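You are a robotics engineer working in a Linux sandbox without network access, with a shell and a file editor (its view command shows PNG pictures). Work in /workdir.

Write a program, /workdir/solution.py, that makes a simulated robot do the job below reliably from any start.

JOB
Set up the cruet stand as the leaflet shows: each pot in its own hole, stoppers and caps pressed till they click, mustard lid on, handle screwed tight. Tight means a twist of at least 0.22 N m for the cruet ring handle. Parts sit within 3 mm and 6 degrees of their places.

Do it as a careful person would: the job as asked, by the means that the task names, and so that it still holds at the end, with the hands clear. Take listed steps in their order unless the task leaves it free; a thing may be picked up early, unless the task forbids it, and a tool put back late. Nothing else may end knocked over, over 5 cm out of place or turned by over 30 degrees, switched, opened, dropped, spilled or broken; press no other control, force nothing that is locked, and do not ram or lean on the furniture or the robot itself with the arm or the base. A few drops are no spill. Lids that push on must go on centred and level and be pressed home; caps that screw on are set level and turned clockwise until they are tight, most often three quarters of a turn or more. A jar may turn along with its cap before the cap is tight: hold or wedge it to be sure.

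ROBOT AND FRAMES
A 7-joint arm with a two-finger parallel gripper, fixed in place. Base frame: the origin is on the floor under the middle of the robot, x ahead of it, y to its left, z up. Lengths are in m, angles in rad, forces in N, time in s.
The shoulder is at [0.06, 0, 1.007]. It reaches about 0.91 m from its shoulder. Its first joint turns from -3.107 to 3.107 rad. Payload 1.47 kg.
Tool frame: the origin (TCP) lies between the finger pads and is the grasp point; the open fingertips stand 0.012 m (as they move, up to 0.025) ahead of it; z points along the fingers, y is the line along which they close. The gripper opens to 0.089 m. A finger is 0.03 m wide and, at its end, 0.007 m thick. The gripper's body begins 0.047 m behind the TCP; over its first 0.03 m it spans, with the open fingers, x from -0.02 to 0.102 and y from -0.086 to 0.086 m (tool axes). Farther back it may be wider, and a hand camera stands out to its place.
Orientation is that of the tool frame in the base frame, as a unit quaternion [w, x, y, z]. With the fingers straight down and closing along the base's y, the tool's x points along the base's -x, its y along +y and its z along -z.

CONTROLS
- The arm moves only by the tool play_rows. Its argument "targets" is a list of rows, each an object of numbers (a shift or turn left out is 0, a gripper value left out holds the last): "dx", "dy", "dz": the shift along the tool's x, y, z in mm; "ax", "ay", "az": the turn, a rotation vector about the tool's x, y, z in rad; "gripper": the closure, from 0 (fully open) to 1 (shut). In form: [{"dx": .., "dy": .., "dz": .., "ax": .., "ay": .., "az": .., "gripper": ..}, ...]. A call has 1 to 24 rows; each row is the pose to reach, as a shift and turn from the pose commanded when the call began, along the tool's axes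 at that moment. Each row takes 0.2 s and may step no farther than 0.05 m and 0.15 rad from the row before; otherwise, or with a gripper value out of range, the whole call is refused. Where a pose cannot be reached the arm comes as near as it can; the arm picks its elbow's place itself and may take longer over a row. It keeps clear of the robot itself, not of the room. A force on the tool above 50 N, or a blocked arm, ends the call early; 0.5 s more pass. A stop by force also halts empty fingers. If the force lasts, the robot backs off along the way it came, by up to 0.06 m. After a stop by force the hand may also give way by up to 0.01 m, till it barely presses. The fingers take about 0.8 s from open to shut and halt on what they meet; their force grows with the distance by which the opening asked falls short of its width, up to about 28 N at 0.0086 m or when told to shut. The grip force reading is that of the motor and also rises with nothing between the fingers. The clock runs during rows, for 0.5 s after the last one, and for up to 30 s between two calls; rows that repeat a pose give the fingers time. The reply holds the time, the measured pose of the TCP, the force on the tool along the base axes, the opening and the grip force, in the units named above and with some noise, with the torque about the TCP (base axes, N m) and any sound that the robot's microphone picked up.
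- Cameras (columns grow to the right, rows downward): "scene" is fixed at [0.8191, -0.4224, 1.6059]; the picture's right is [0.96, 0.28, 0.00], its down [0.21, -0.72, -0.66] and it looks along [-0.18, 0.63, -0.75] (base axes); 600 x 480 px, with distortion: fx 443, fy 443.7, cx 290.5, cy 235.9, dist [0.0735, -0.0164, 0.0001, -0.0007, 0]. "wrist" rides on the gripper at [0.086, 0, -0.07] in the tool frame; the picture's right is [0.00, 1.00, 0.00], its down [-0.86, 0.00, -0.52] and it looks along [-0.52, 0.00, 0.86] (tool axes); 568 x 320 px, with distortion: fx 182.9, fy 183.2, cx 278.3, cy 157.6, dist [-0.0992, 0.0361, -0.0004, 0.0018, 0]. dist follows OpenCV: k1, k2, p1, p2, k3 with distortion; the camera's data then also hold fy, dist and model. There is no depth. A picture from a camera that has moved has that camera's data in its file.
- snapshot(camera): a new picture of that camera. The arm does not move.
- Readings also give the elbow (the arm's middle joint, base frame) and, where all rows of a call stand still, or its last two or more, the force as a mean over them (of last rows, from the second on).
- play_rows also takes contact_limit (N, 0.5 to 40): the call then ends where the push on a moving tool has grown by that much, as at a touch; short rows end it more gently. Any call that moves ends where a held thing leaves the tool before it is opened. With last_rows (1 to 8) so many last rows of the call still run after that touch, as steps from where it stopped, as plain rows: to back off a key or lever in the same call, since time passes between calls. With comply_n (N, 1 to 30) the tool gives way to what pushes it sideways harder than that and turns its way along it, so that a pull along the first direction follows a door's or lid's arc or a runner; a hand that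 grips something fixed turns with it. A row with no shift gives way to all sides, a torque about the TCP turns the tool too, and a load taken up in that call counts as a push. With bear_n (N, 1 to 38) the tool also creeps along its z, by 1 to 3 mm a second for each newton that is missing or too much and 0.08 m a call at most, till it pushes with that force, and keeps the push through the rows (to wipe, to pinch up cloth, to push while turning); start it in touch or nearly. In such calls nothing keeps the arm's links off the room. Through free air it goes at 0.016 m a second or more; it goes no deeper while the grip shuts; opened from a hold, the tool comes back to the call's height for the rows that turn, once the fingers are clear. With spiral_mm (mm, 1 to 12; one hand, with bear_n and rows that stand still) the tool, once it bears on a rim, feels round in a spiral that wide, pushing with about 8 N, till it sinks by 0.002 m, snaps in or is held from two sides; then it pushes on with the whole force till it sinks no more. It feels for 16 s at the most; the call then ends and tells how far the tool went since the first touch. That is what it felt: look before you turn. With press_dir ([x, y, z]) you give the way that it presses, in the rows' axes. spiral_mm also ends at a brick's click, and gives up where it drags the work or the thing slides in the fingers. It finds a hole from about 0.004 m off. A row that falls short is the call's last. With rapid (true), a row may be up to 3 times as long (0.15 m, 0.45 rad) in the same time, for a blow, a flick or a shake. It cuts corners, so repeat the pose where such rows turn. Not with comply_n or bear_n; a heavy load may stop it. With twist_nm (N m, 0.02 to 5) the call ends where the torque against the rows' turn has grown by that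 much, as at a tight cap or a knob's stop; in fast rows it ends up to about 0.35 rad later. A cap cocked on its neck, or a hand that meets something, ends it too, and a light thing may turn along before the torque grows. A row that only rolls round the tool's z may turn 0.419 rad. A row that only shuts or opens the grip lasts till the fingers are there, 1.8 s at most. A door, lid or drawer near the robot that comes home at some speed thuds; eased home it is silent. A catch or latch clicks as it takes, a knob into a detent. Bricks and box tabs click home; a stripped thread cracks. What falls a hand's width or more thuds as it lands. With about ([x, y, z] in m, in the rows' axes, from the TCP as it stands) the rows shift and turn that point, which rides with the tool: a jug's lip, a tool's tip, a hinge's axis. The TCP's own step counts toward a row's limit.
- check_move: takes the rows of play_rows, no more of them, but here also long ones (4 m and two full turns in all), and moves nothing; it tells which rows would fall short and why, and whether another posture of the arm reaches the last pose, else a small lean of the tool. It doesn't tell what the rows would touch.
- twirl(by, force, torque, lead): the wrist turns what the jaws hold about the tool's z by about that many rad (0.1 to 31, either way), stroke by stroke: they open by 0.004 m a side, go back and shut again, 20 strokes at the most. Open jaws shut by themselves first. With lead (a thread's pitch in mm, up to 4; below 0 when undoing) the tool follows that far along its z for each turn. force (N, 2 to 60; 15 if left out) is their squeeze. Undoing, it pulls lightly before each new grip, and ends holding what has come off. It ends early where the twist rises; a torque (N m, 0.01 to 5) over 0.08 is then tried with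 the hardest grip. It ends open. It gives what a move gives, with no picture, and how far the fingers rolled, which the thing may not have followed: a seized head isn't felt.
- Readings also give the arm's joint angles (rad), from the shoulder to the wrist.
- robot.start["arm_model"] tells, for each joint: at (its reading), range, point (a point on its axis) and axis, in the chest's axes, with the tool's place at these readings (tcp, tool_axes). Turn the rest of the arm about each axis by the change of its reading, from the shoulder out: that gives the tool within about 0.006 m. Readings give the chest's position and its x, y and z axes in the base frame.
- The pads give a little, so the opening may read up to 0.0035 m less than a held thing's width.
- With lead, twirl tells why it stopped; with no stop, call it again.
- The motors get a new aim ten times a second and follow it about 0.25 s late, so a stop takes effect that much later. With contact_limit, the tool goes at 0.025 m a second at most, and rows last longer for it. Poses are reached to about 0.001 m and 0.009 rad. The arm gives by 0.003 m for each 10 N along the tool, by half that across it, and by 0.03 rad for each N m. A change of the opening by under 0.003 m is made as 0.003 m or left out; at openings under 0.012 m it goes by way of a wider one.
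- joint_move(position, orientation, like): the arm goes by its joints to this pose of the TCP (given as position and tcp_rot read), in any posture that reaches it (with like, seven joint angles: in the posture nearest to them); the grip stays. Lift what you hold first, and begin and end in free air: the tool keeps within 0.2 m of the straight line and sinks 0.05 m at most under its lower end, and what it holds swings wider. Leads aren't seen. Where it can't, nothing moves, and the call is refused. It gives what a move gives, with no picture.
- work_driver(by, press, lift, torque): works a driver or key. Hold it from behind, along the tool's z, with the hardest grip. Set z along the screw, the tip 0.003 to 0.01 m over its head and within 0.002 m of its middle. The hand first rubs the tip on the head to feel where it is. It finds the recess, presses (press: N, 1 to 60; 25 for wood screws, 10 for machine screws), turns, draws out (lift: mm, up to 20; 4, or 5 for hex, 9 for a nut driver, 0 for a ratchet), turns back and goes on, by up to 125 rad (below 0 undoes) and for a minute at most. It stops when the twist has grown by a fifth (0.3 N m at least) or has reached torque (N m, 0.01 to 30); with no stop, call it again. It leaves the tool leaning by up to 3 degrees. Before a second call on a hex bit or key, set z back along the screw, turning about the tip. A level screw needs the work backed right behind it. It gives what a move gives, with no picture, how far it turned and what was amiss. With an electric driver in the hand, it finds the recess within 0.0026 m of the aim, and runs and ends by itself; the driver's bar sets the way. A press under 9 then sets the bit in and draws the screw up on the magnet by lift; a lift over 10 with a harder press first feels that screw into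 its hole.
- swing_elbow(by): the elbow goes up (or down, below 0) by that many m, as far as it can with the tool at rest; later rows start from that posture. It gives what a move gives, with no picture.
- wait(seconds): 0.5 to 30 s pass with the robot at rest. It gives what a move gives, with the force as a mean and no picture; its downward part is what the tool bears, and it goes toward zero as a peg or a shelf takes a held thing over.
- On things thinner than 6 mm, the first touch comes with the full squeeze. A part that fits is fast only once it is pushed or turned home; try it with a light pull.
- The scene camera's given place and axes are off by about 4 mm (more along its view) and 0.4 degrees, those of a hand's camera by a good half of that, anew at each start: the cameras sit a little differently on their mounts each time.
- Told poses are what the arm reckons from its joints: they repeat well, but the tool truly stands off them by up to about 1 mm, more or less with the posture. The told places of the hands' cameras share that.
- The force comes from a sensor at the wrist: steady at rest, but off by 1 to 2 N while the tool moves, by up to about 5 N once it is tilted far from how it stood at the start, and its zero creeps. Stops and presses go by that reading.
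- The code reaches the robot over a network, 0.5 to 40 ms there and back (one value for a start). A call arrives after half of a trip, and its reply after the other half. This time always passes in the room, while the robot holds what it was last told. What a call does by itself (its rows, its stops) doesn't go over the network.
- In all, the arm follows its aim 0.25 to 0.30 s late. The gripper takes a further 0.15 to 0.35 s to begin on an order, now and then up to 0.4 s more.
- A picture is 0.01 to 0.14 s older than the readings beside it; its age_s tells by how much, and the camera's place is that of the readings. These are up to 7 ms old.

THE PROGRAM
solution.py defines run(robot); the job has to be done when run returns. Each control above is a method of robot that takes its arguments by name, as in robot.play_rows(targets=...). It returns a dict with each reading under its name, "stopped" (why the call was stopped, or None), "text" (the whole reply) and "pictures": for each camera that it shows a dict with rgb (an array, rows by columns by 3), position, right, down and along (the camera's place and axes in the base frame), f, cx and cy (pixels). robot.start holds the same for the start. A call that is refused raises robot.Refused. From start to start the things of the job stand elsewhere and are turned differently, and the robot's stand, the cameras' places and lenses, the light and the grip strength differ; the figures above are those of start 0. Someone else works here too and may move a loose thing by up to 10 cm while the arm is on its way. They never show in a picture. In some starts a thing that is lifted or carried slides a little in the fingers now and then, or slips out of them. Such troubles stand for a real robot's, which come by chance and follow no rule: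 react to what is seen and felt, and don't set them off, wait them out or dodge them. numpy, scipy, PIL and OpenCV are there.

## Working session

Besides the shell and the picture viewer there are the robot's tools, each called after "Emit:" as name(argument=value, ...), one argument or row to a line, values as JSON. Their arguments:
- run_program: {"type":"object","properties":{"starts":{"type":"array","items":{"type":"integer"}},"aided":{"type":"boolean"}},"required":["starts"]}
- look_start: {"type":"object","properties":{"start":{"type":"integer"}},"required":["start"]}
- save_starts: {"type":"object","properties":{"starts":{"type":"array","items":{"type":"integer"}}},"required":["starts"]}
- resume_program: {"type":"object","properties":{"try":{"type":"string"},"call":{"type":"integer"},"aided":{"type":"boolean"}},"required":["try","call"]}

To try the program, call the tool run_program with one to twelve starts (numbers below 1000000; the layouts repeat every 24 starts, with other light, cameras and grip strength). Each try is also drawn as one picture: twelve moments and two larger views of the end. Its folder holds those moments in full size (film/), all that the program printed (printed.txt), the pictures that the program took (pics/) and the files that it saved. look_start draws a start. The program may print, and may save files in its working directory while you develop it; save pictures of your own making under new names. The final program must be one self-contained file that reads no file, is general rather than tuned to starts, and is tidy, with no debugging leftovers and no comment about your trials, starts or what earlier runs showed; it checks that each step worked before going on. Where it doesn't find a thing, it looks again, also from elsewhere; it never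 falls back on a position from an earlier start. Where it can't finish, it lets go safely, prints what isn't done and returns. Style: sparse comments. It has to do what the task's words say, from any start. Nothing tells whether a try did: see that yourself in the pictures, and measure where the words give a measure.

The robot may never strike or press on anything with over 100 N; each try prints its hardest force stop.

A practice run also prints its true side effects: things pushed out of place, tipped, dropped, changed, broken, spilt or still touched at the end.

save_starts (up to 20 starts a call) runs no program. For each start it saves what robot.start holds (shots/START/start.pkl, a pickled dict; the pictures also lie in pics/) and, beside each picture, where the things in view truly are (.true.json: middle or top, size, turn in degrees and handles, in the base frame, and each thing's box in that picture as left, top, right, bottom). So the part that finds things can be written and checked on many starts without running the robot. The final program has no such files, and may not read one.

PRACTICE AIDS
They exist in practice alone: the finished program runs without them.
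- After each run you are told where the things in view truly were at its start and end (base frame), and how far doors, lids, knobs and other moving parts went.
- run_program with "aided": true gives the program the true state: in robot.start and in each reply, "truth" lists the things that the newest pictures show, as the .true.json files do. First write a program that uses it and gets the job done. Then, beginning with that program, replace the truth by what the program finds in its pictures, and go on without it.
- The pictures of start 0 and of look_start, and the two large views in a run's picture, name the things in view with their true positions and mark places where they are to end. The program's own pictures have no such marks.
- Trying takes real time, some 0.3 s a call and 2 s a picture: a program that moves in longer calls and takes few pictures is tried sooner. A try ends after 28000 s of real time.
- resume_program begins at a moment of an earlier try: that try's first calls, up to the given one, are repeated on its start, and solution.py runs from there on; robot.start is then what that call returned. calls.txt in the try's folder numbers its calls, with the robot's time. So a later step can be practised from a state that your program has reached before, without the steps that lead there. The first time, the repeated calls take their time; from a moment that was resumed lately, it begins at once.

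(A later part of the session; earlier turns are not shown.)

View /workdir/view/a.png

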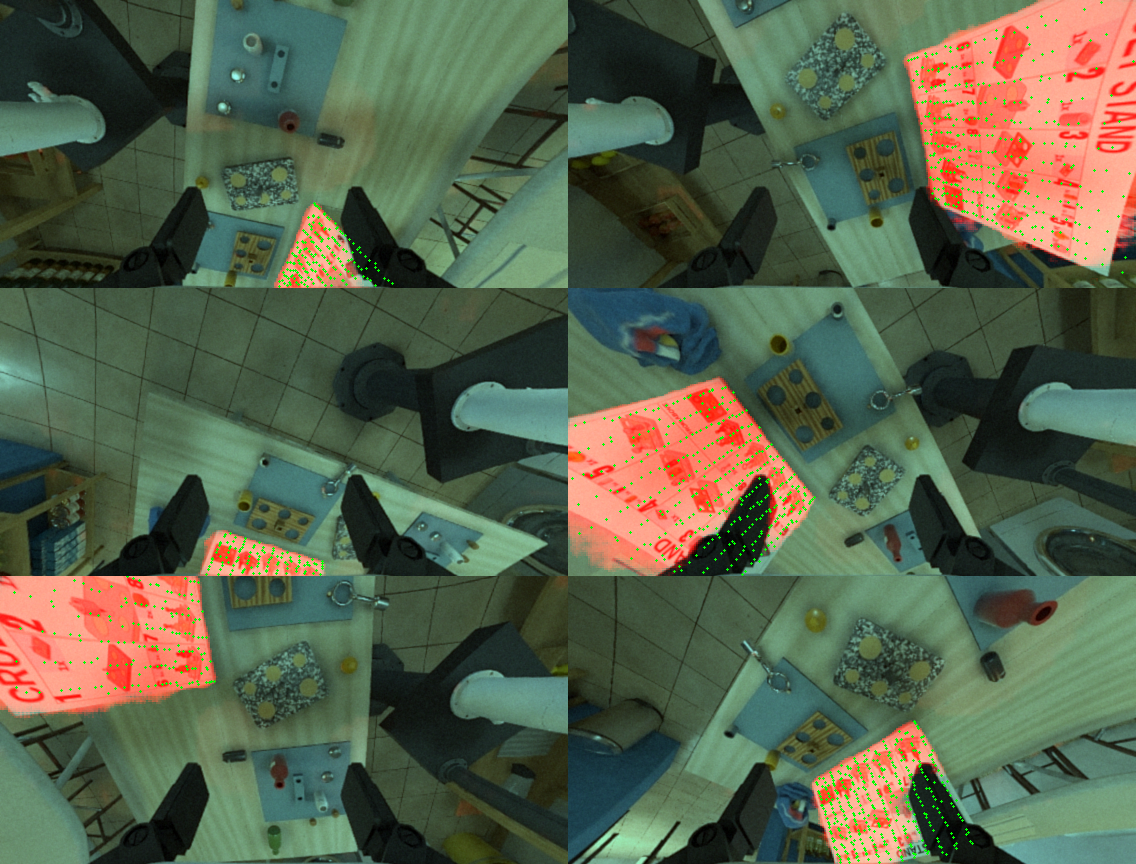

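```bash
cd /workdir/dev; wc -l p*.py devlog.py; cat p1_base.py p2_shapes.py
```

```text
  155 p1_base.py
  171 p2_shapes.py
  233 p3_arm.py
  126 p4_view.py
  266 p5_fit.py
  238 p6_eyes.py
  242 p7_plan.py
  361 p8_job.py
   57 devlog.py
 1849 total
"""Sets up the cruet stand: sleeve, gallery, pots, lid and caps, cruets, stoppers, ring handle."""
import base64
import contextlib
import io
import itertools
from dataclasses import dataclass
from functools import cache, cached_property

import cv2
import numpy as np
from scipy import ndimage
from scipy.spatial.transform import Rotation
from devlog import *  # DEV

MM = 1e-3
DEG = np.pi / 180
UP = np.array([0.0, 0.0, 1.0])
TABLE = 0.74
OPEN = 0.0888


class Trouble(Exception):
    """A step did not work out; it may be tried again."""


# ---------------------------------------------------------------- geometry

def dot(a, b):
    return np.einsum('...i,...i', a, b)


def norm(v):
    return np.sqrt(dot(v, v))


def unit(v):
    return np.asarray(v) / (norm(v)[..., None] + 1e-12)


def rot(vec):
    return Rotation.from_rotvec(vec).as_matrix()


def rotvec(R):
    return Rotation.from_matrix(R).as_rotvec()


def frame(R=np.eye(3), p=(0.0, 0.0, 0.0)):
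    R, p = np.asarray(R), np.asarray(p)
    T = np.zeros(np.broadcast_shapes(R.shape[:-2], p.shape[:-1]) + (4, 4))
    T[..., :3, :3], T[..., :3, 3], T[..., 3, 3] = R, p, 1
    return T


def inv(T):
    R = np.swapaxes(T[..., :3, :3], -1, -2)
    return frame(R, -(R @ T[..., :3, 3:])[..., 0])


def apply(T, points):
    """Points (n, 3) or (3,) through one pose, or (n, 3) through many."""
    shift = T[..., :3, 3] if T.ndim == 2 else T[..., None, :3, 3]
    return np.asarray(points) @ np.swapaxes(T[..., :3, :3], -1, -2) + shift


def shifted(T, by):
    return frame(p=by) @ T


def turn_z(angle):
    return frame(rot(np.multiply.outer(angle, UP)))


def heading(v):
    return np.arctan2(v[..., 1], v[..., 0])


def level(angle):
    return np.stack([np.cos(angle), np.sin(angle), 0 * angle], -1)


def angle_between(a, b):
    return np.arccos(np.clip(dot(unit(a), unit(b)), -1, 1))


def swing(a, b):
    """The smallest rotation that takes direction a to direction b."""
    n = np.cross(a, b)
    if norm(n) < 1e-9:
        n = np.cross(a, [0.6, 0.8, 0.1])
    return rot(unit(n) * angle_between(a, b))


def tool_rot(yaw, tilt=0.0):
    """Fingers down, the camera looking toward yaw; tilt swings the fingers that way."""
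    return rot(np.multiply.outer(yaw, UP)) @ rot(np.multiply.outer(tilt, [0, -1, 0])) @ np.diag([-1.0, 1.0, -1.0])


def grid(*axes):
    """Every combination of the values, one array for each axis."""
    return [values.ravel() for values in np.meshgrid(*axes, indexing='ij')]


def short_of(value, enough):
    return np.maximum(0, 1 - value / enough)


# ---------------------------------------------------------------- shapes, as signed distances

def beyond(a, b):
    """The signed distance to where both distances, at right angles to each other, are negative."""
    return np.sqrt(np.maximum(a, 0) ** 2 + np.maximum(b, 0) ** 2) + np.minimum(np.maximum(a, b), 0)


def off_axis(p, x=0.0, y=0.0):
    return np.sqrt((p[..., 0] - x * MM) ** 2 + (p[..., 1] - y * MM) ** 2)


def box(p, centre, half, corner=0.0):
    x, y, z = (np.abs(p[..., i] - centre[i] * MM) - half[i] * MM for i in range(3))
    return beyond(beyond(x + corner * MM, y + corner * MM) - corner * MM, z)


def slope(shape, p, step=0.3 * MM):
    d = shape(p[..., None, :] + step * np.vstack([np.eye(3), -np.eye(3)]))
    return (d[..., :3] - d[..., 3:]) / (2 * step)


class Turned:
    """A solid of revolution about z, from its outline (radius, height) in mm."""
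    STEP, RIM = 0.25, 30.0

    def __init__(self, outline):
        line = np.array(outline, float)
        self.outline = line * MM
        r = np.arange(0, line[:, 0].max() + self.RIM, self.STEP)
        z = np.arange(-self.RIM, line[-1, 1] + self.RIM, self.STEP)
        p = np.stack(np.meshgrid(r, z, indexing='ij'), -1)
        line = np.vstack([[0, line[0, 1]], line, [0, line[-1, 1]]])
        d = np.full(p.shape[:2], np.inf)
        for a, b in zip(line, line[1:]):
            t = np.clip((p - a) @ (b - a) / ((b - a) @ (b - a) + 1e-12), 0, 1)
            d = np.minimum(d, norm(p - a - t[..., None] * (b - a)))
        inside = p[..., 0] < np.interp(z, line[1:-1, 1], line[1:-1, 0], left=-1, right=-1)
        self.table = (np.where(inside, -d, d) * MM).astype(np.float32)

    def __call__(self, p):
        u = off_axis(p) / (self.STEP * MM)
        v = (p[..., 2] / MM + self.RIM) / self.STEP
        rows, cols = self.table.shape
        uc, vc = np.minimum(u, rows - 1.001), np.clip(v, 0, cols - 1.001)
        i, j = uc.astype(np.intp), vc.astype(np.intp)
        a, b, t, k = uc - i, vc - j, self.table.ravel(), i * cols + j
        d = (t[k] * (1 - b) + t[k + 1] * b) * (1 - a) + (t[k + cols] * (1 - b) + t[k + cols + 1] * b) * a
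        return d + np.sqrt((u - uc) ** 2 + (v - vc) ** 2) * self.STEP * MM
from p1_base import *  # DEV


SHAKER = Turned([(14.5, 0), (16.5, 2), (16.5, 56), (13.3, 56.1), (13.3, 62.5), (12, 64)])
CRUET = Turned([(21, 0), (23.5, 3), (23.5, 68), (21, 74), (12.5, 85), (10.7, 90), (10.7, 107), (12.5, 109),
                (12.5, 114)])
STEM = Turned([(12.5, 0), (12.5, 23), (5.8, 31), (5.8, 75), (3, 78)])
STUD = Turned([(6, 77), (4, 79), (4, 93), (1, 98)])
TURNED = {
    'sleeve': Turned([(14, 0), (14, 28)]),
    'mustard': Turned([(17.5, 0), (20, 3), (20, 54)]),
    'salt': SHAKER, 'pepper': SHAKER, 'oil': CRUET, 'vinegar': CRUET,
    'lid': Turned([(14, 0), (16, 2), (16, 6), (20, 6.1), (20, 9), (5.5, 12), (5, 16), (7.8, 20), (7.8, 24), (4, 28)]),
    'cap': Turned([(17, 0), (17, 13), (12.5, 17), (5, 18)]),
    'stopper': Turned([(5.7, 0), (7, 3), (7, 11), (11.8, 11.1), (11.8, 23.5), (10, 26.5), (6, 28)]),
}
RING_HEIGHT, RING_RADIUS, RING_WIRE = 98.5 * MM, 22 * MM, 4 * MM
# Where each pot goes, in mm on the foot (y toward the cruets), and the radii of its pad and hole.
SEATS = {'mustard': (0, -38.7, 18, 21), 'pepper': (66, -36, 14.7, 17.5), 'salt': (-66, -36, 14.7, 17.5),
         'vinegar': (58, 30, 21.5, 24.5), 'oil': (-58, 30, 21.5, 24.5)}
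FOOT_TOP = 22 * MM


def handle_shape(p):
    wire = np.hypot(np.hypot(p[..., 0], p[..., 2] - RING_HEIGHT) - RING_RADIUS, p[..., 1]) - RING_WIRE
    return np.minimum(STEM(p), wire)


def gallery_shape(p):
    plate = box(p, (0, -1, 3), (93.7, 64.2, 3))
    for x, y, _, hole in SEATS.values():
        plate = np.maximum(plate, hole * MM - off_axis(p, x, y))
    return np.minimum(plate, box(p, (0, 0, 15), (13, 13, 15)))


def foot_shape(p):
    return np.minimum(np.minimum(box(p, (0, 0, 11), (99.3, 69.3, 11), 13.5), box(p, (0, 0, 39), (6, 6, 38))), STUD(p))


def rack_shape(p):
    return np.minimum(box(p, (0, 0, 4), (135, 140, 4)), box(p, (0, 15, 11), (50, 14, 11)))


def rails_shape(p):
    rails = box(np.concatenate([np.abs(p[..., :1]), p[..., 1:]], -1), (28, 60, 8), (3.5, 60, 8))
    return np.minimum(np.minimum(box(p, (0, 0, 4), (135, 140, 4)), rails), box(p, (-85, -85, 10), (4, 4, 10), 4))


def leaflet_shape(p):
    return box((p - [0, 0, 0.1325]) @ rot([54.2 * DEG, 0, 0]), (0, 0, 0), (210, 162, 2))


@dataclass
class Kind:
    shape: object
    height: float
    radius: float
    marks: tuple = ()  # mouths, pads and fixtures as discs: x, y, z, radius (mm), and the way they face

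    @property
    def bound(self):
        return np.hypot(self.height / 2, self.radius)

    @cached_property
    def corners(self):
        return np.transpose(grid(*zip(self.skin.min(0), self.skin.max(0))))

    @cached_property
    def skin(self):
        """Points on the surface, about 6 mm apart."""
        across, along = np.arange(-self.radius, self.radius + 0.006, 0.006), np.arange(0, self.height + 0.006, 0.006)
        p = np.stack(np.meshgrid(across, across, along), -1).reshape(-1, 3)
        p = p[np.abs(self.shape(p)) < 0.0035]
        for _ in range(2):
            p = p - self.shape(p)[:, None] * unit(slope(self.shape, p))
        return p


ENDS = {'sleeve': [(0, 0, 28, 9, 1), (0, 0, 0, 9, -1)], 'mustard': [(0, 0, 54, 16.5, 1)], 'lid': [(0, 0, 22, 7.8, 1)],
        'cap': [(0, 0, 17.3, 9, 1), (0, 0, 0, 14, -1)], 'stopper': [(0, 0, 27, 9, 1), (0, 0, 0, 5.7, -1)],
        'salt': [(0, 0, 64, 10.3, 1)], 'pepper': [(0, 0, 64, 10.3, 1)],
        'oil': [(0, 0, 114, 7.3, 1)], 'vinegar': [(0, 0, 114, 7.3, 1)]}
KINDS = {name: Kind(s, s.outline[-1, 1], s.outline[:, 0].max(), ENDS.get(name, ())) for name, s in TURNED.items()}
KINDS.update(
    handle=Kind(handle_shape, 0.125, 0.0265), gallery=Kind(gallery_shape, 0.03, 0.115),
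    foot=Kind(foot_shape, 0.098, 0.122, [(x, y, 22, pad, 1) for x, y, pad, _ in SEATS.values()]),
    rack=Kind(rack_shape, 0.022, 0.192, [(x, 15, 22, 14, 1) for x in (-36, -12, 12, 36)]),
    rails=Kind(rails_shape, 0.02, 0.195, [(-85, -85, 17, 5, 1)] + [(x, y, 15, 4, 1) for x in (-28, 28) for y in range(4, 120, 8)]),
    leaflet=Kind(leaflet_shape, 0.265, 0.232))
BOARDS = ('rack', 'rails')
CLASSES = ('board', 'leaflet', 'foot', 'gallery', 'sleeve', 'mustard', 'lid', 'salt', 'pepper', 'cap', 'oil', 'vinegar',
           'stopper', 'handle', 'mark')


@dataclass(eq=False)
class Thing:
    kind: str
    T: np.ndarray
    placed: bool = False

    @property
    def label(self):
        return 'board' if self.kind in BOARDS else self.kind

    @property
    def axis(self):
        return self.T[:3, 2]

    @property
    def middle(self):
        return self.at(KINDS[self.kind].height / 2)

    def at(self, height):
        return self.T[:3, 3] + height * self.axis

    def skin(self, most):
        points = KINDS[self.kind].skin
        return apply(self.T, points[np.linspace(0, len(points) - 1, min(most, len(points))).astype(int)])

    def distance(self, points):
        return KINDS[self.kind].shape((points - self.T[:3, 3]) @ self.T[:3, :3])


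def clearance(balls, things, most=0.03, floor=TABLE):
    """The least gap between each set of balls (..., n, 4) and the floor or the things."""
    flat = balls.reshape(-1, 4)
    *centres, r = np.ascontiguousarray(flat.T)
    low, high = np.array(centres) - r, np.array(centres) + r
    gap, lowest, highest = np.minimum(low[2] - floor, most), low.min(1), high.max(1)
    for thing in things:
        corners = apply(thing.T, KINDS[thing.kind].corners)
        start, end = corners.min(0) - most, corners.max(0) + most
        if (lowest < end).all() and (highest > start).all():
            near = np.flatnonzero(((low < end[:, None]) & (high > start[:, None])).all(0))
            gap[near] = np.minimum(gap[near], thing.distance(flat[near, :3]) - r[near])
    return gap.reshape(balls.shape[:-1]).min(-1)


def as_balls(points, radius=0.0):
    return np.concatenate([points, np.full(points.shape[:-1] + (1,), radius)], -1)


def floor_under(point, things):
    column = np.array([(*point[:2], z) for z in np.arange(TABLE, max(point[2], TABLE + MM), 0.5 * MM)])
    return column[clearance(as_balls(column[:, None]), things) < 0.1 * MM, 2].max()


def moved(T, balls):
    p = apply(T, balls[:, :3])
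    return np.concatenate([p, np.broadcast_to(balls[:, 3:], p.shape[:-1] + (1,))], -1)


# ---------------------------------------------------------------- the hand

def tip_depth(width):
    return np.sqrt(0.055 ** 2 - (width / 2 - 0.009) ** 2) - 0.0299


def hand_balls(width):
    """The hand as balls (x, y, z, radius) in the tool frame; the pads are points."""
    w, t = width / 2 / MM, tip_depth(width) / MM
    pads = [(x, w + y, t - z, 0) for x in (-15, -7.5, 0, 7.5, 15) for y in (0, 7) for z in (0, 7, 14, 22, 30, 38)]
    links = [(x, w + 10, t - z, 4) for x in (-8, 0, 8) for z in (11, 19, 28, 37)]
    links += [(x, w + 11, t - 46, 9) for x in (-8, 8)] + [(x, (w + 31) / 2 + 2, (t - 122) / 2 + 8, 8) for x in (-8, 8)]
    links += [(0, w + 19, t - 54, 12), (0, w + 27, t - 63, 13), (0, w + 34, t - 76, 16)]
    links += [(x, y, -58, 14) for x in (-9, 9) for y in (0, 14, 28, 42)]
    links += [(x, y, -82, 22) for x in (-12, 12) for y in (0, 18, 36)]
    links += [(x, y, -115, 30) for x in (-11, 11) for y in (0, 24)] + [(0, 55, -145, 20)]
    links += [(-43, 6, -92, 20), (-43, 6, -115, 20), (90, 4, -80, 24), (68, 0, -105, 14), (50, 0, -122, 14)]
    links += [(0, 0, z, 48) for z in (-175, -210, -245, -280)]
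    return np.unique(np.vstack([pads + links, np.multiply(pads + links, (1, -1, 1, 1))]), axis=0) * MM
```

```bash
cd /workdir/dev; cat p3_arm.py p4_view.py
```

```text
from p2_shapes import *  # DEV


# ---------------------------------------------------------------- the arm

class Chain:
    """The arm's kinematics, for many postures at once."""

    def __init__(self, start):
        model, chest = start['arm_model'], np.array(start['chest position'])
        self.zero = np.array(model['at'])
        self.low, self.high = np.array(model['range']).T + [[0.12], [-0.12]]
        self.low[3] = 0.62  # short of a straight elbow
        self.points, self.axes = np.array(model['point']) + chest, unit(np.array(model['axis']))
        self.tool = frame(np.array(model['tool_axes']).T, np.array(model['tcp']) + chest)
        self.cross, self.shoulder = np.cross(np.eye(3), self.axes[:, None]), self.points[1]

    def forward(self, q):
        R, t = np.eye(3), np.zeros((len(q), 3))
        points, axes = np.empty((2, len(q), 7, 3))
        for i, K in enumerate(self.cross):
            points[:, i], axes[:, i] = R @ self.points[i] + t, R @ self.axes[i]
            turn = (q[:, i] - self.zero[i])[:, None, None]
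            R = R @ (np.eye(3) + np.sin(turn) * K + (1 - np.cos(turn)) * (K @ K))
            t = points[:, i] - R @ self.points[i]
        return frame(R, t) @ self.tool, points, axes

    def inverse(self, T, q, rounds=12, settle=0.0):
        """Postures near q for the tool poses T, and which are reached; settle draws the elbow upright."""
        q = np.array(np.broadcast_to(q, (len(T), 7)))
        for k in range(rounds):
            now, points, axes = self.forward(q)
            error = np.hstack([T[:, :3, 3] - now[:, :3, 3], 0.3 * rotvec((T @ inv(now))[:, :3, :3])])
            J = np.concatenate([np.cross(axes, now[:, None, :3, 3] - points), 0.3 * axes], 2)
            Jt = J.transpose(0, 2, 1)
            wish = -settle * (k < rounds - 4) * q * [0, 0, 1, 0, 0.15, 0, 0]
            rest = error[..., None] - Jt @ wish[..., None]
            step = wish + (J @ np.linalg.solve(Jt @ J + 2e-4 * np.eye(6), rest))[..., 0]
            q += step / np.maximum(1, np.abs(step).max(1, keepdims=True) / 0.6)
            q[:, :6] = np.clip(q[:, :6], self.low[:6], self.high[:6])
        if settle:
            q[:, 6] = (q[:, 6] + np.pi) % (2 * np.pi) - np.pi
        return q, (norm(error) < 0.7 * MM) & (np.abs(q[:, 6]) < self.high[6])

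    def postures(self, T):
        bearing = heading(T[:, :3, 3] - 0.25 * T[:, :3, 2] - self.shoulder)
        q = np.tile([0, 0.3, 0, 1.7, 0, 1.1, 0], (len(T), 1))
        q[:, 0] = bearing
        x = (inv(self.forward(q)[0]) @ T)[:, :3, :3]
        q[:, 6] = np.arctan2(x[:, 1, 0] - x[:, 0, 1], x[:, 0, 0] + x[:, 1, 1])
        return self.inverse(T, q, 20, 0.4)

    def balls(self, q):
        """The wrist and the forearm as balls, and the tool's pose."""
        T, points, axes = self.forward(q)
        wrist, forearm = points[:, 5:6], axes[:, 4:5]
        back = forearm * np.sign(((points[:, 3:4] - wrist) * forearm).sum(-1, keepdims=True))
        p = np.concatenate([wrist + axes[:, 5:6] * np.array([[-0.04], [0.04]]),
                            wrist + back * np.arange(0.05, 0.36, 0.05)[:, None]], 1)
        return as_balls(p, 0.062), T


class Slipped(Trouble):
    """The held part has left the fingers."""


class Refused(Trouble):
    """The robot did not take a call."""


class Arm:
    """Moves the robot, clear of the things that are known."""

    def __init__(self, robot, things):
        self.robot, self.things, self.chain = robot, things, Chain(robot.start)
        self.held, self.hold, self.floor, self.squeezing = None, None, TABLE, False
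        self.take(robot.start)

    def take(self, reply):
        w, x, y, z = reply['tcp_rot']
        self.T = frame(Rotation.from_quat([x, y, z, w]).as_matrix(), reply['position'])
        self.q, self.width = np.array(reply['joint angles']), reply['gripper_width']
        self.force = np.array(reply.get('mean force', reply['ft_force']))
        if self.held:
            self.held.T = self.T @ self.hold

    def call(self, name, **args):
        try:
            reply = getattr(self.robot, name)(**args)
        except self.robot.Refused as why:
            log('   REFUSED', name, why)  # DEV
            raise Refused(f'{name} was refused: {why}') from None
        self.take(reply)
        log_reply(name, args, reply)  # DEV
        if self.held and 'left the tool' in (reply['stopped'] or ''):
            part, self.held = self.held, None
            part.T = shifted(part.T, UP * (TABLE + KINDS[part.kind].radius - part.middle[2]))
            raise Slipped(f'the {part.kind} slipped out')
        return reply

    def grip(self, width):
        self.squeezing = width == 0
        return self.call('play_rows', targets=[{'gripper': float(np.clip(1 - width / OPEN, 0, 1))}])

    def line(self, T, step=0.03, **options):
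        """A straight move; the reply tells whether it was stopped."""
        while True:
            D = inv(self.T) @ T
            way = np.r_[D[:3, 3] / MM, rotvec(D[:3, :3])]
            count = int(np.ceil(max(norm(D[:3, 3]) / step, norm(way[3:]) / 0.12, 1)))
            rows = [dict(zip(('dx', 'dy', 'dz', 'ax', 'ay', 'az'), (way * (i + 1) / count).tolist()))
                    for i in range(min(count, 24))]
            before = self.T
            reply = self.call('play_rows', targets=rows, **options)
            if count <= 24 or reply['stopped'] or norm((self.T - before)[:3, 3]) < step:
                return reply

    def reach(self, T, within=0.6 * MM, **options):
        """A straight move through free air that has to arrive."""
        for _ in range(3):
            stopped = self.line(T, **options)['stopped']
            off = inv(self.T) @ T
            miss = norm(off[:3, 3]) + 0.08 * norm(rotvec(off[:3, :3]))
            if stopped or miss < within:
                break
        if miss > within + 3 * MM:
            raise Trouble(f'the hand did not get there ({stopped or "out of reach"})')

    def nudge(self, by, **options):
        return self.line(shifted(self.T, by), **options)

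    def roll(self, angle, step, **options):
        count = min(int(np.ceil(abs(angle) / step)), 24)
        return self.call('play_rows', targets=[{'az': angle * (i + 1) / count} for i in range(count)], **options)

    def twist(self):
        return np.mean([self.call('wait', seconds=0.5)['moment'][2] for _ in range(3)])

    def sag(self):
        """The way in which to push so that the tool, as the arm gives, goes straight down."""
        return -UP - 0.25 * unit((self.T[:3, 3] - self.chain.shoulder) * [1, 1, 0])

    def push(self, force, zero, depth):
        """Presses down till something clicks, or the force or the depth is reached; tells whether it clicked."""
        lowest = self.T[2, 3] - depth
        for _ in range(14):
            load = self.force - zero
            if load[2] > force or self.T[2, 3] < lowest:
                break
            down = min(0.005, 0.001 + 0.0004 * (force - load[2]))
            reply = self.nudge(self.sag() * down + load * [1, 1, 0] * 0.15 * MM, step=0.002)
            if 'snap' in reply['text'] or 'click' in reply['text']:
                return True
            if reply['stopped']:
                break
        return False

    def ease(self, zero):
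        """Backs off till the tool barely presses."""
        for _ in range(4):
            load = self.force - zero
            if load[2] < 3:
                break
            self.nudge(-self.sag() * (load[2] - 1) * 0.5 * MM + load * [1, 1, 0] * 0.15 * MM, step=0.005)

    def body(self):
        """The hand and what it holds, as balls in the tool frame."""
        parts = [hand_balls(self.width)]
        if self.held:
            parts.append(as_balls(Thing(self.held.kind, self.hold).skin(300), 2 * MM))
        return np.vstack(parts)

    def gaps(self, q, body):
        """How clear the postures are, and where they put the tool."""
        links, T = self.chain.balls(q)
        others = [thing for thing in self.things if thing is not self.held]
        return clearance(np.concatenate([moved(T, body), links], 1), others, floor=self.floor), T[:, :3, 3]

    @staticmethod
    def between(a, b, step):
        count = int(np.ceil(max(np.abs(b - a)[:6].max(), abs(b - a)[6] / 4, 1e-6) / step))
        return a + np.linspace(0, 1, count + 1)[1:, None] * (b - a)

    def route(self, goal):
        """Postures that lead to the goal, straight or over raised stations; none if there is no way."""
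        body, ends = self.body(), np.array([self.q, goal])
        end_gaps, end_points = self.gaps(ends, body)

        def free(a, b, step=0.02):
            gaps, points = self.gaps(self.between(a, b, step), body)
            need = end_gaps - 2 * MM + 0.15 * norm(points[:, None] - end_points)
            return (gaps >= np.minimum(need.min(1), 0.025)).all()

        if free(self.q, goal):
            return [goal]
        stations = []
        for q, T in zip(ends, self.chain.forward(ends)[0]):
            up, back = grid([0, 0.03, 0.07, 0.12, 0.2, 0.3], [0, 0.04, 0.12, 0.25])
            inward = unit((self.chain.shoulder - T[:3, 3]) * [1, 1, 0])
            postures, reached = self.chain.inverse(shifted(T, np.outer(up, UP) + np.outer(back, inward)), q)
            stations.append([(cost, p) for cost, p, ok in zip(up + 1.5 * back, postures, reached) if ok and free(q, p)])
        for (_, a), (_, b) in sorted(itertools.product(*stations), key=lambda pair: pair[0][0] + pair[1][0]):
            if free(a, b, 0.15) and free(a, b):
                return [a, b, goal]
        return []

    def travel(self, T, goal=None):
        """Goes by the joints to a pose in free air."""
        if goal is None:
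            (goal,), (reached,) = self.chain.postures(T[None])
            if not reached:
                raise Trouble('a pose is out of reach')
        last, stations = self.q, self.route(goal)
        if not stations:
            raise Trouble('there is no free way')
        for station in stations:
            if np.abs(station - last).max() > 3e-3:
                for q in self.between(last, station, 0.9):
                    self.swing_to(q)
            last = station

    def swing_to(self, q):
        T = self.chain.forward(q[None])[0][0]
        x, y, z, w = Rotation.from_matrix(T[:3, :3]).as_quat().tolist()
        try:
            stopped = self.call('joint_move', position=T[:3, 3].tolist(), orientation=[w, x, y, z],
                                like=q.tolist())['stopped']
        except Refused:
            for T in self.chain.forward(self.between(self.q, q, 0.25))[0]:
                self.reach(T, 10 * MM)
            return
        if stopped:
            raise Trouble(f'the arm was stopped: {stopped}')
from p3_arm import *  # DEV


# ---------------------------------------------------------------- pictures

ROWS = 288  # below this row the wrist camera sees only the palm


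def fold(x):
    h, w, c = x.shape
    return x.reshape(h // 2, 2, w // 2, 2, c).transpose(0, 2, 1, 3, 4).reshape(h // 2, w // 2, 4 * c)


def unfold(x):
    h, w, c = x.shape
    return x.reshape(h, w, 2, 2, c // 4).transpose(0, 2, 1, 3, 4).reshape(2 * h, 2 * w, c // 4)


class Segmenter:
    """A small U-Net that gives, for each pixel, the share that each class covers."""

    def __init__(self, weights=None):
        if weights is None and 'WEIGHTS' not in globals():  # DEV
            weights = dev_weights()  # DEV
        if weights is None:
            stored = np.load(io.BytesIO(base64.b85decode(WEIGHTS)))
            weights = [(stored[f'w{i}'] * stored[f's{i}'], stored[f'b{i}']) for i in range(len(stored) // 3)]
        self.weights = weights

    def __call__(self, rgb):
        layers = iter(self.weights)

        def mix(x):
            w, b = next(layers)
            return x @ w + b

        def conv(x):
            (w, b), (rows, cols, _), padded = next(layers), x.shape, np.pad(x, ((1, 1), (1, 1), (0, 0)))
            return np.maximum(b + sum(padded[i:i + rows, j:j + cols] @ w[i, j] for i in range(3) for j in range(3)), 0)

        cols = rgb.shape[1]
        x = np.pad(rgb, ((0, 0), (0, -cols % 16), (0, 0)), 'edge').astype(np.float32)
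        x = conv(conv(fold(np.sqrt(x) / 3 - 3.3)))
        skips = []
        for _ in range(3):
            skips.append(x)
            x = mix(fold(x))
            x = x + conv(conv(x))
        while skips:
            x = unfold(mix(x)) + skips.pop()
            x = x + conv(x)
        x = unfold(mix(conv(x)))[:, :cols]
        shares = np.exp(x[..., :-1] - x[..., :-1].max(-1, keepdims=True))
        shares = np.dstack([shares[..., 1:] / shares.sum(-1, keepdims=True), 0.5 + 0.5 * np.tanh(x[..., -1] / 2)])
        return dict(zip(CLASSES, np.ascontiguousarray(np.moveaxis(np.round(255 * shares).astype(np.uint8), -1, 0))))


def camera_pose(picture):
    return frame(np.array([picture['right'], picture['down'], picture['along']]).T, picture['position'])


class View:
    """A wrist picture, segmented, with the camera's place."""

    def __init__(self, picture, maps, tool, width, mount):
        self.told = camera_pose(picture)
        self.lens = np.array([[picture['f'], 0, picture['cx']], [0, picture['fy'], picture['cy']], [0, 0, 1]])
        self.dist, self.size = np.array(picture['dist'], float), (ROWS, picture['rgb'].shape[1])
        self.maps, self.tool, self.width, self.mount = maps, tool, width, mount
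        self.outlines, self.carried = {}, []

    @property
    def T(self):
        return self.told @ self.mount

    def project(self, points):
        """Pixels of the points, and which of them lie in the picture."""
        p = apply(inv(self.T), points)
        z = np.maximum(p[..., 2], 0.4 * norm(p))
        x, y = p[..., 0] / z, p[..., 1] / z
        (k1, k2, p1, p2, k3), r2 = self.dist, x * x + y * y
        scale = 1 + r2 * (k1 + r2 * (k2 + r2 * k3)) + 2 * (p1 * y + p2 * x)
        uv = np.stack([x * scale + p2 * r2, y * scale + p1 * r2], -1) * self.lens.diagonal()[:2] + self.lens[:2, 2]
        return uv, (z == p[..., 2]) & (uv >= 0).all(-1) & (uv <= np.array(self.size[::-1]) - 1).all(-1)

    def rays(self, uv):
        """Directions of the pixels in the camera's frame."""
        if not len(uv):
            return np.zeros((0, 3))
        xy = cv2.undistortPointsIter(uv[:, None].astype(float), self.lens, self.dist, None, None, (1, 20, 0))[:, 0]
        return unit(np.c_[xy, np.ones(len(xy))])

    @cached_property
    def open(self):
        """The pixels that the fingers leave free."""
        mask = np.ones(self.size, np.uint8)
        w, t = self.width / 2 / MM, tip_depth(self.width) / MM
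        slabs = (((15.5, w, w + 7.5, t + 0.5), (15.5, w, w + 7.5, t - 39)),
                 ((11, w + 6, w + 14, t - 7), (11, w + 4, w + 16, t - 38)),
                 ((14, w + 2, w + 19, t - 38), (14, w + 2, w + 23, t - 55)),
                 ((13, w + 6, w + 25, t - 48), (13, 30, max(w + 38, 62), -58)),
                 ((14, w + 2, w + 16, t - 44), (14, 8, 32, -55)))
        for slab, side in itertools.product(slabs, (-1, 1)):
            corners = [(s * x, side * y, z) for x, y0, y1, z in slab for s in (-1, 1) for y in (y0, y1)]
            uv = self.project(apply(self.tool, np.array(corners) * MM))[0]
            cv2.fillConvexPoly(mask, cv2.convexHull(np.round(uv).astype(np.int32)), 0)
        return cv2.erode(mask, np.ones((3, 3))).astype(bool)

    def share(self, name, uv, inside=True):
        """The class's share at the pixels, and which of them can be seen."""
        u, v = np.moveaxis(np.clip(np.round(uv).astype(int), 0, np.array(self.size[::-1]) - 1), -1, 0)
        return self.maps[name][v, u] / 255, inside & self.open[v, u]

    def outline(self, name):
        """Rays through the class's borders, to a fraction of a pixel, and how sharp the border is there."""
        if name not in self.outlines:
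            m = self.maps[name].astype(np.float32) / 255 - 0.5
            points, sharpness = [], []
            for step in ((0, 1), (1, 0)):
                a, b = m[:m.shape[0] - step[0], :m.shape[1] - step[1]], m[step[0]:, step[1]:]
                v, u = np.nonzero((a * b < 0) & self.open[step[0]:, step[1]:])
                a, b = a[v, u], b[v, u]
                points.append(np.c_[u, v] + (a / (a - b))[:, None] * step[::-1])
                sharpness.append(np.abs(a - b))
            self.outlines[name] = self.rays(np.vstack(points)), np.concatenate(sharpness)
        return self.outlines[name]
```

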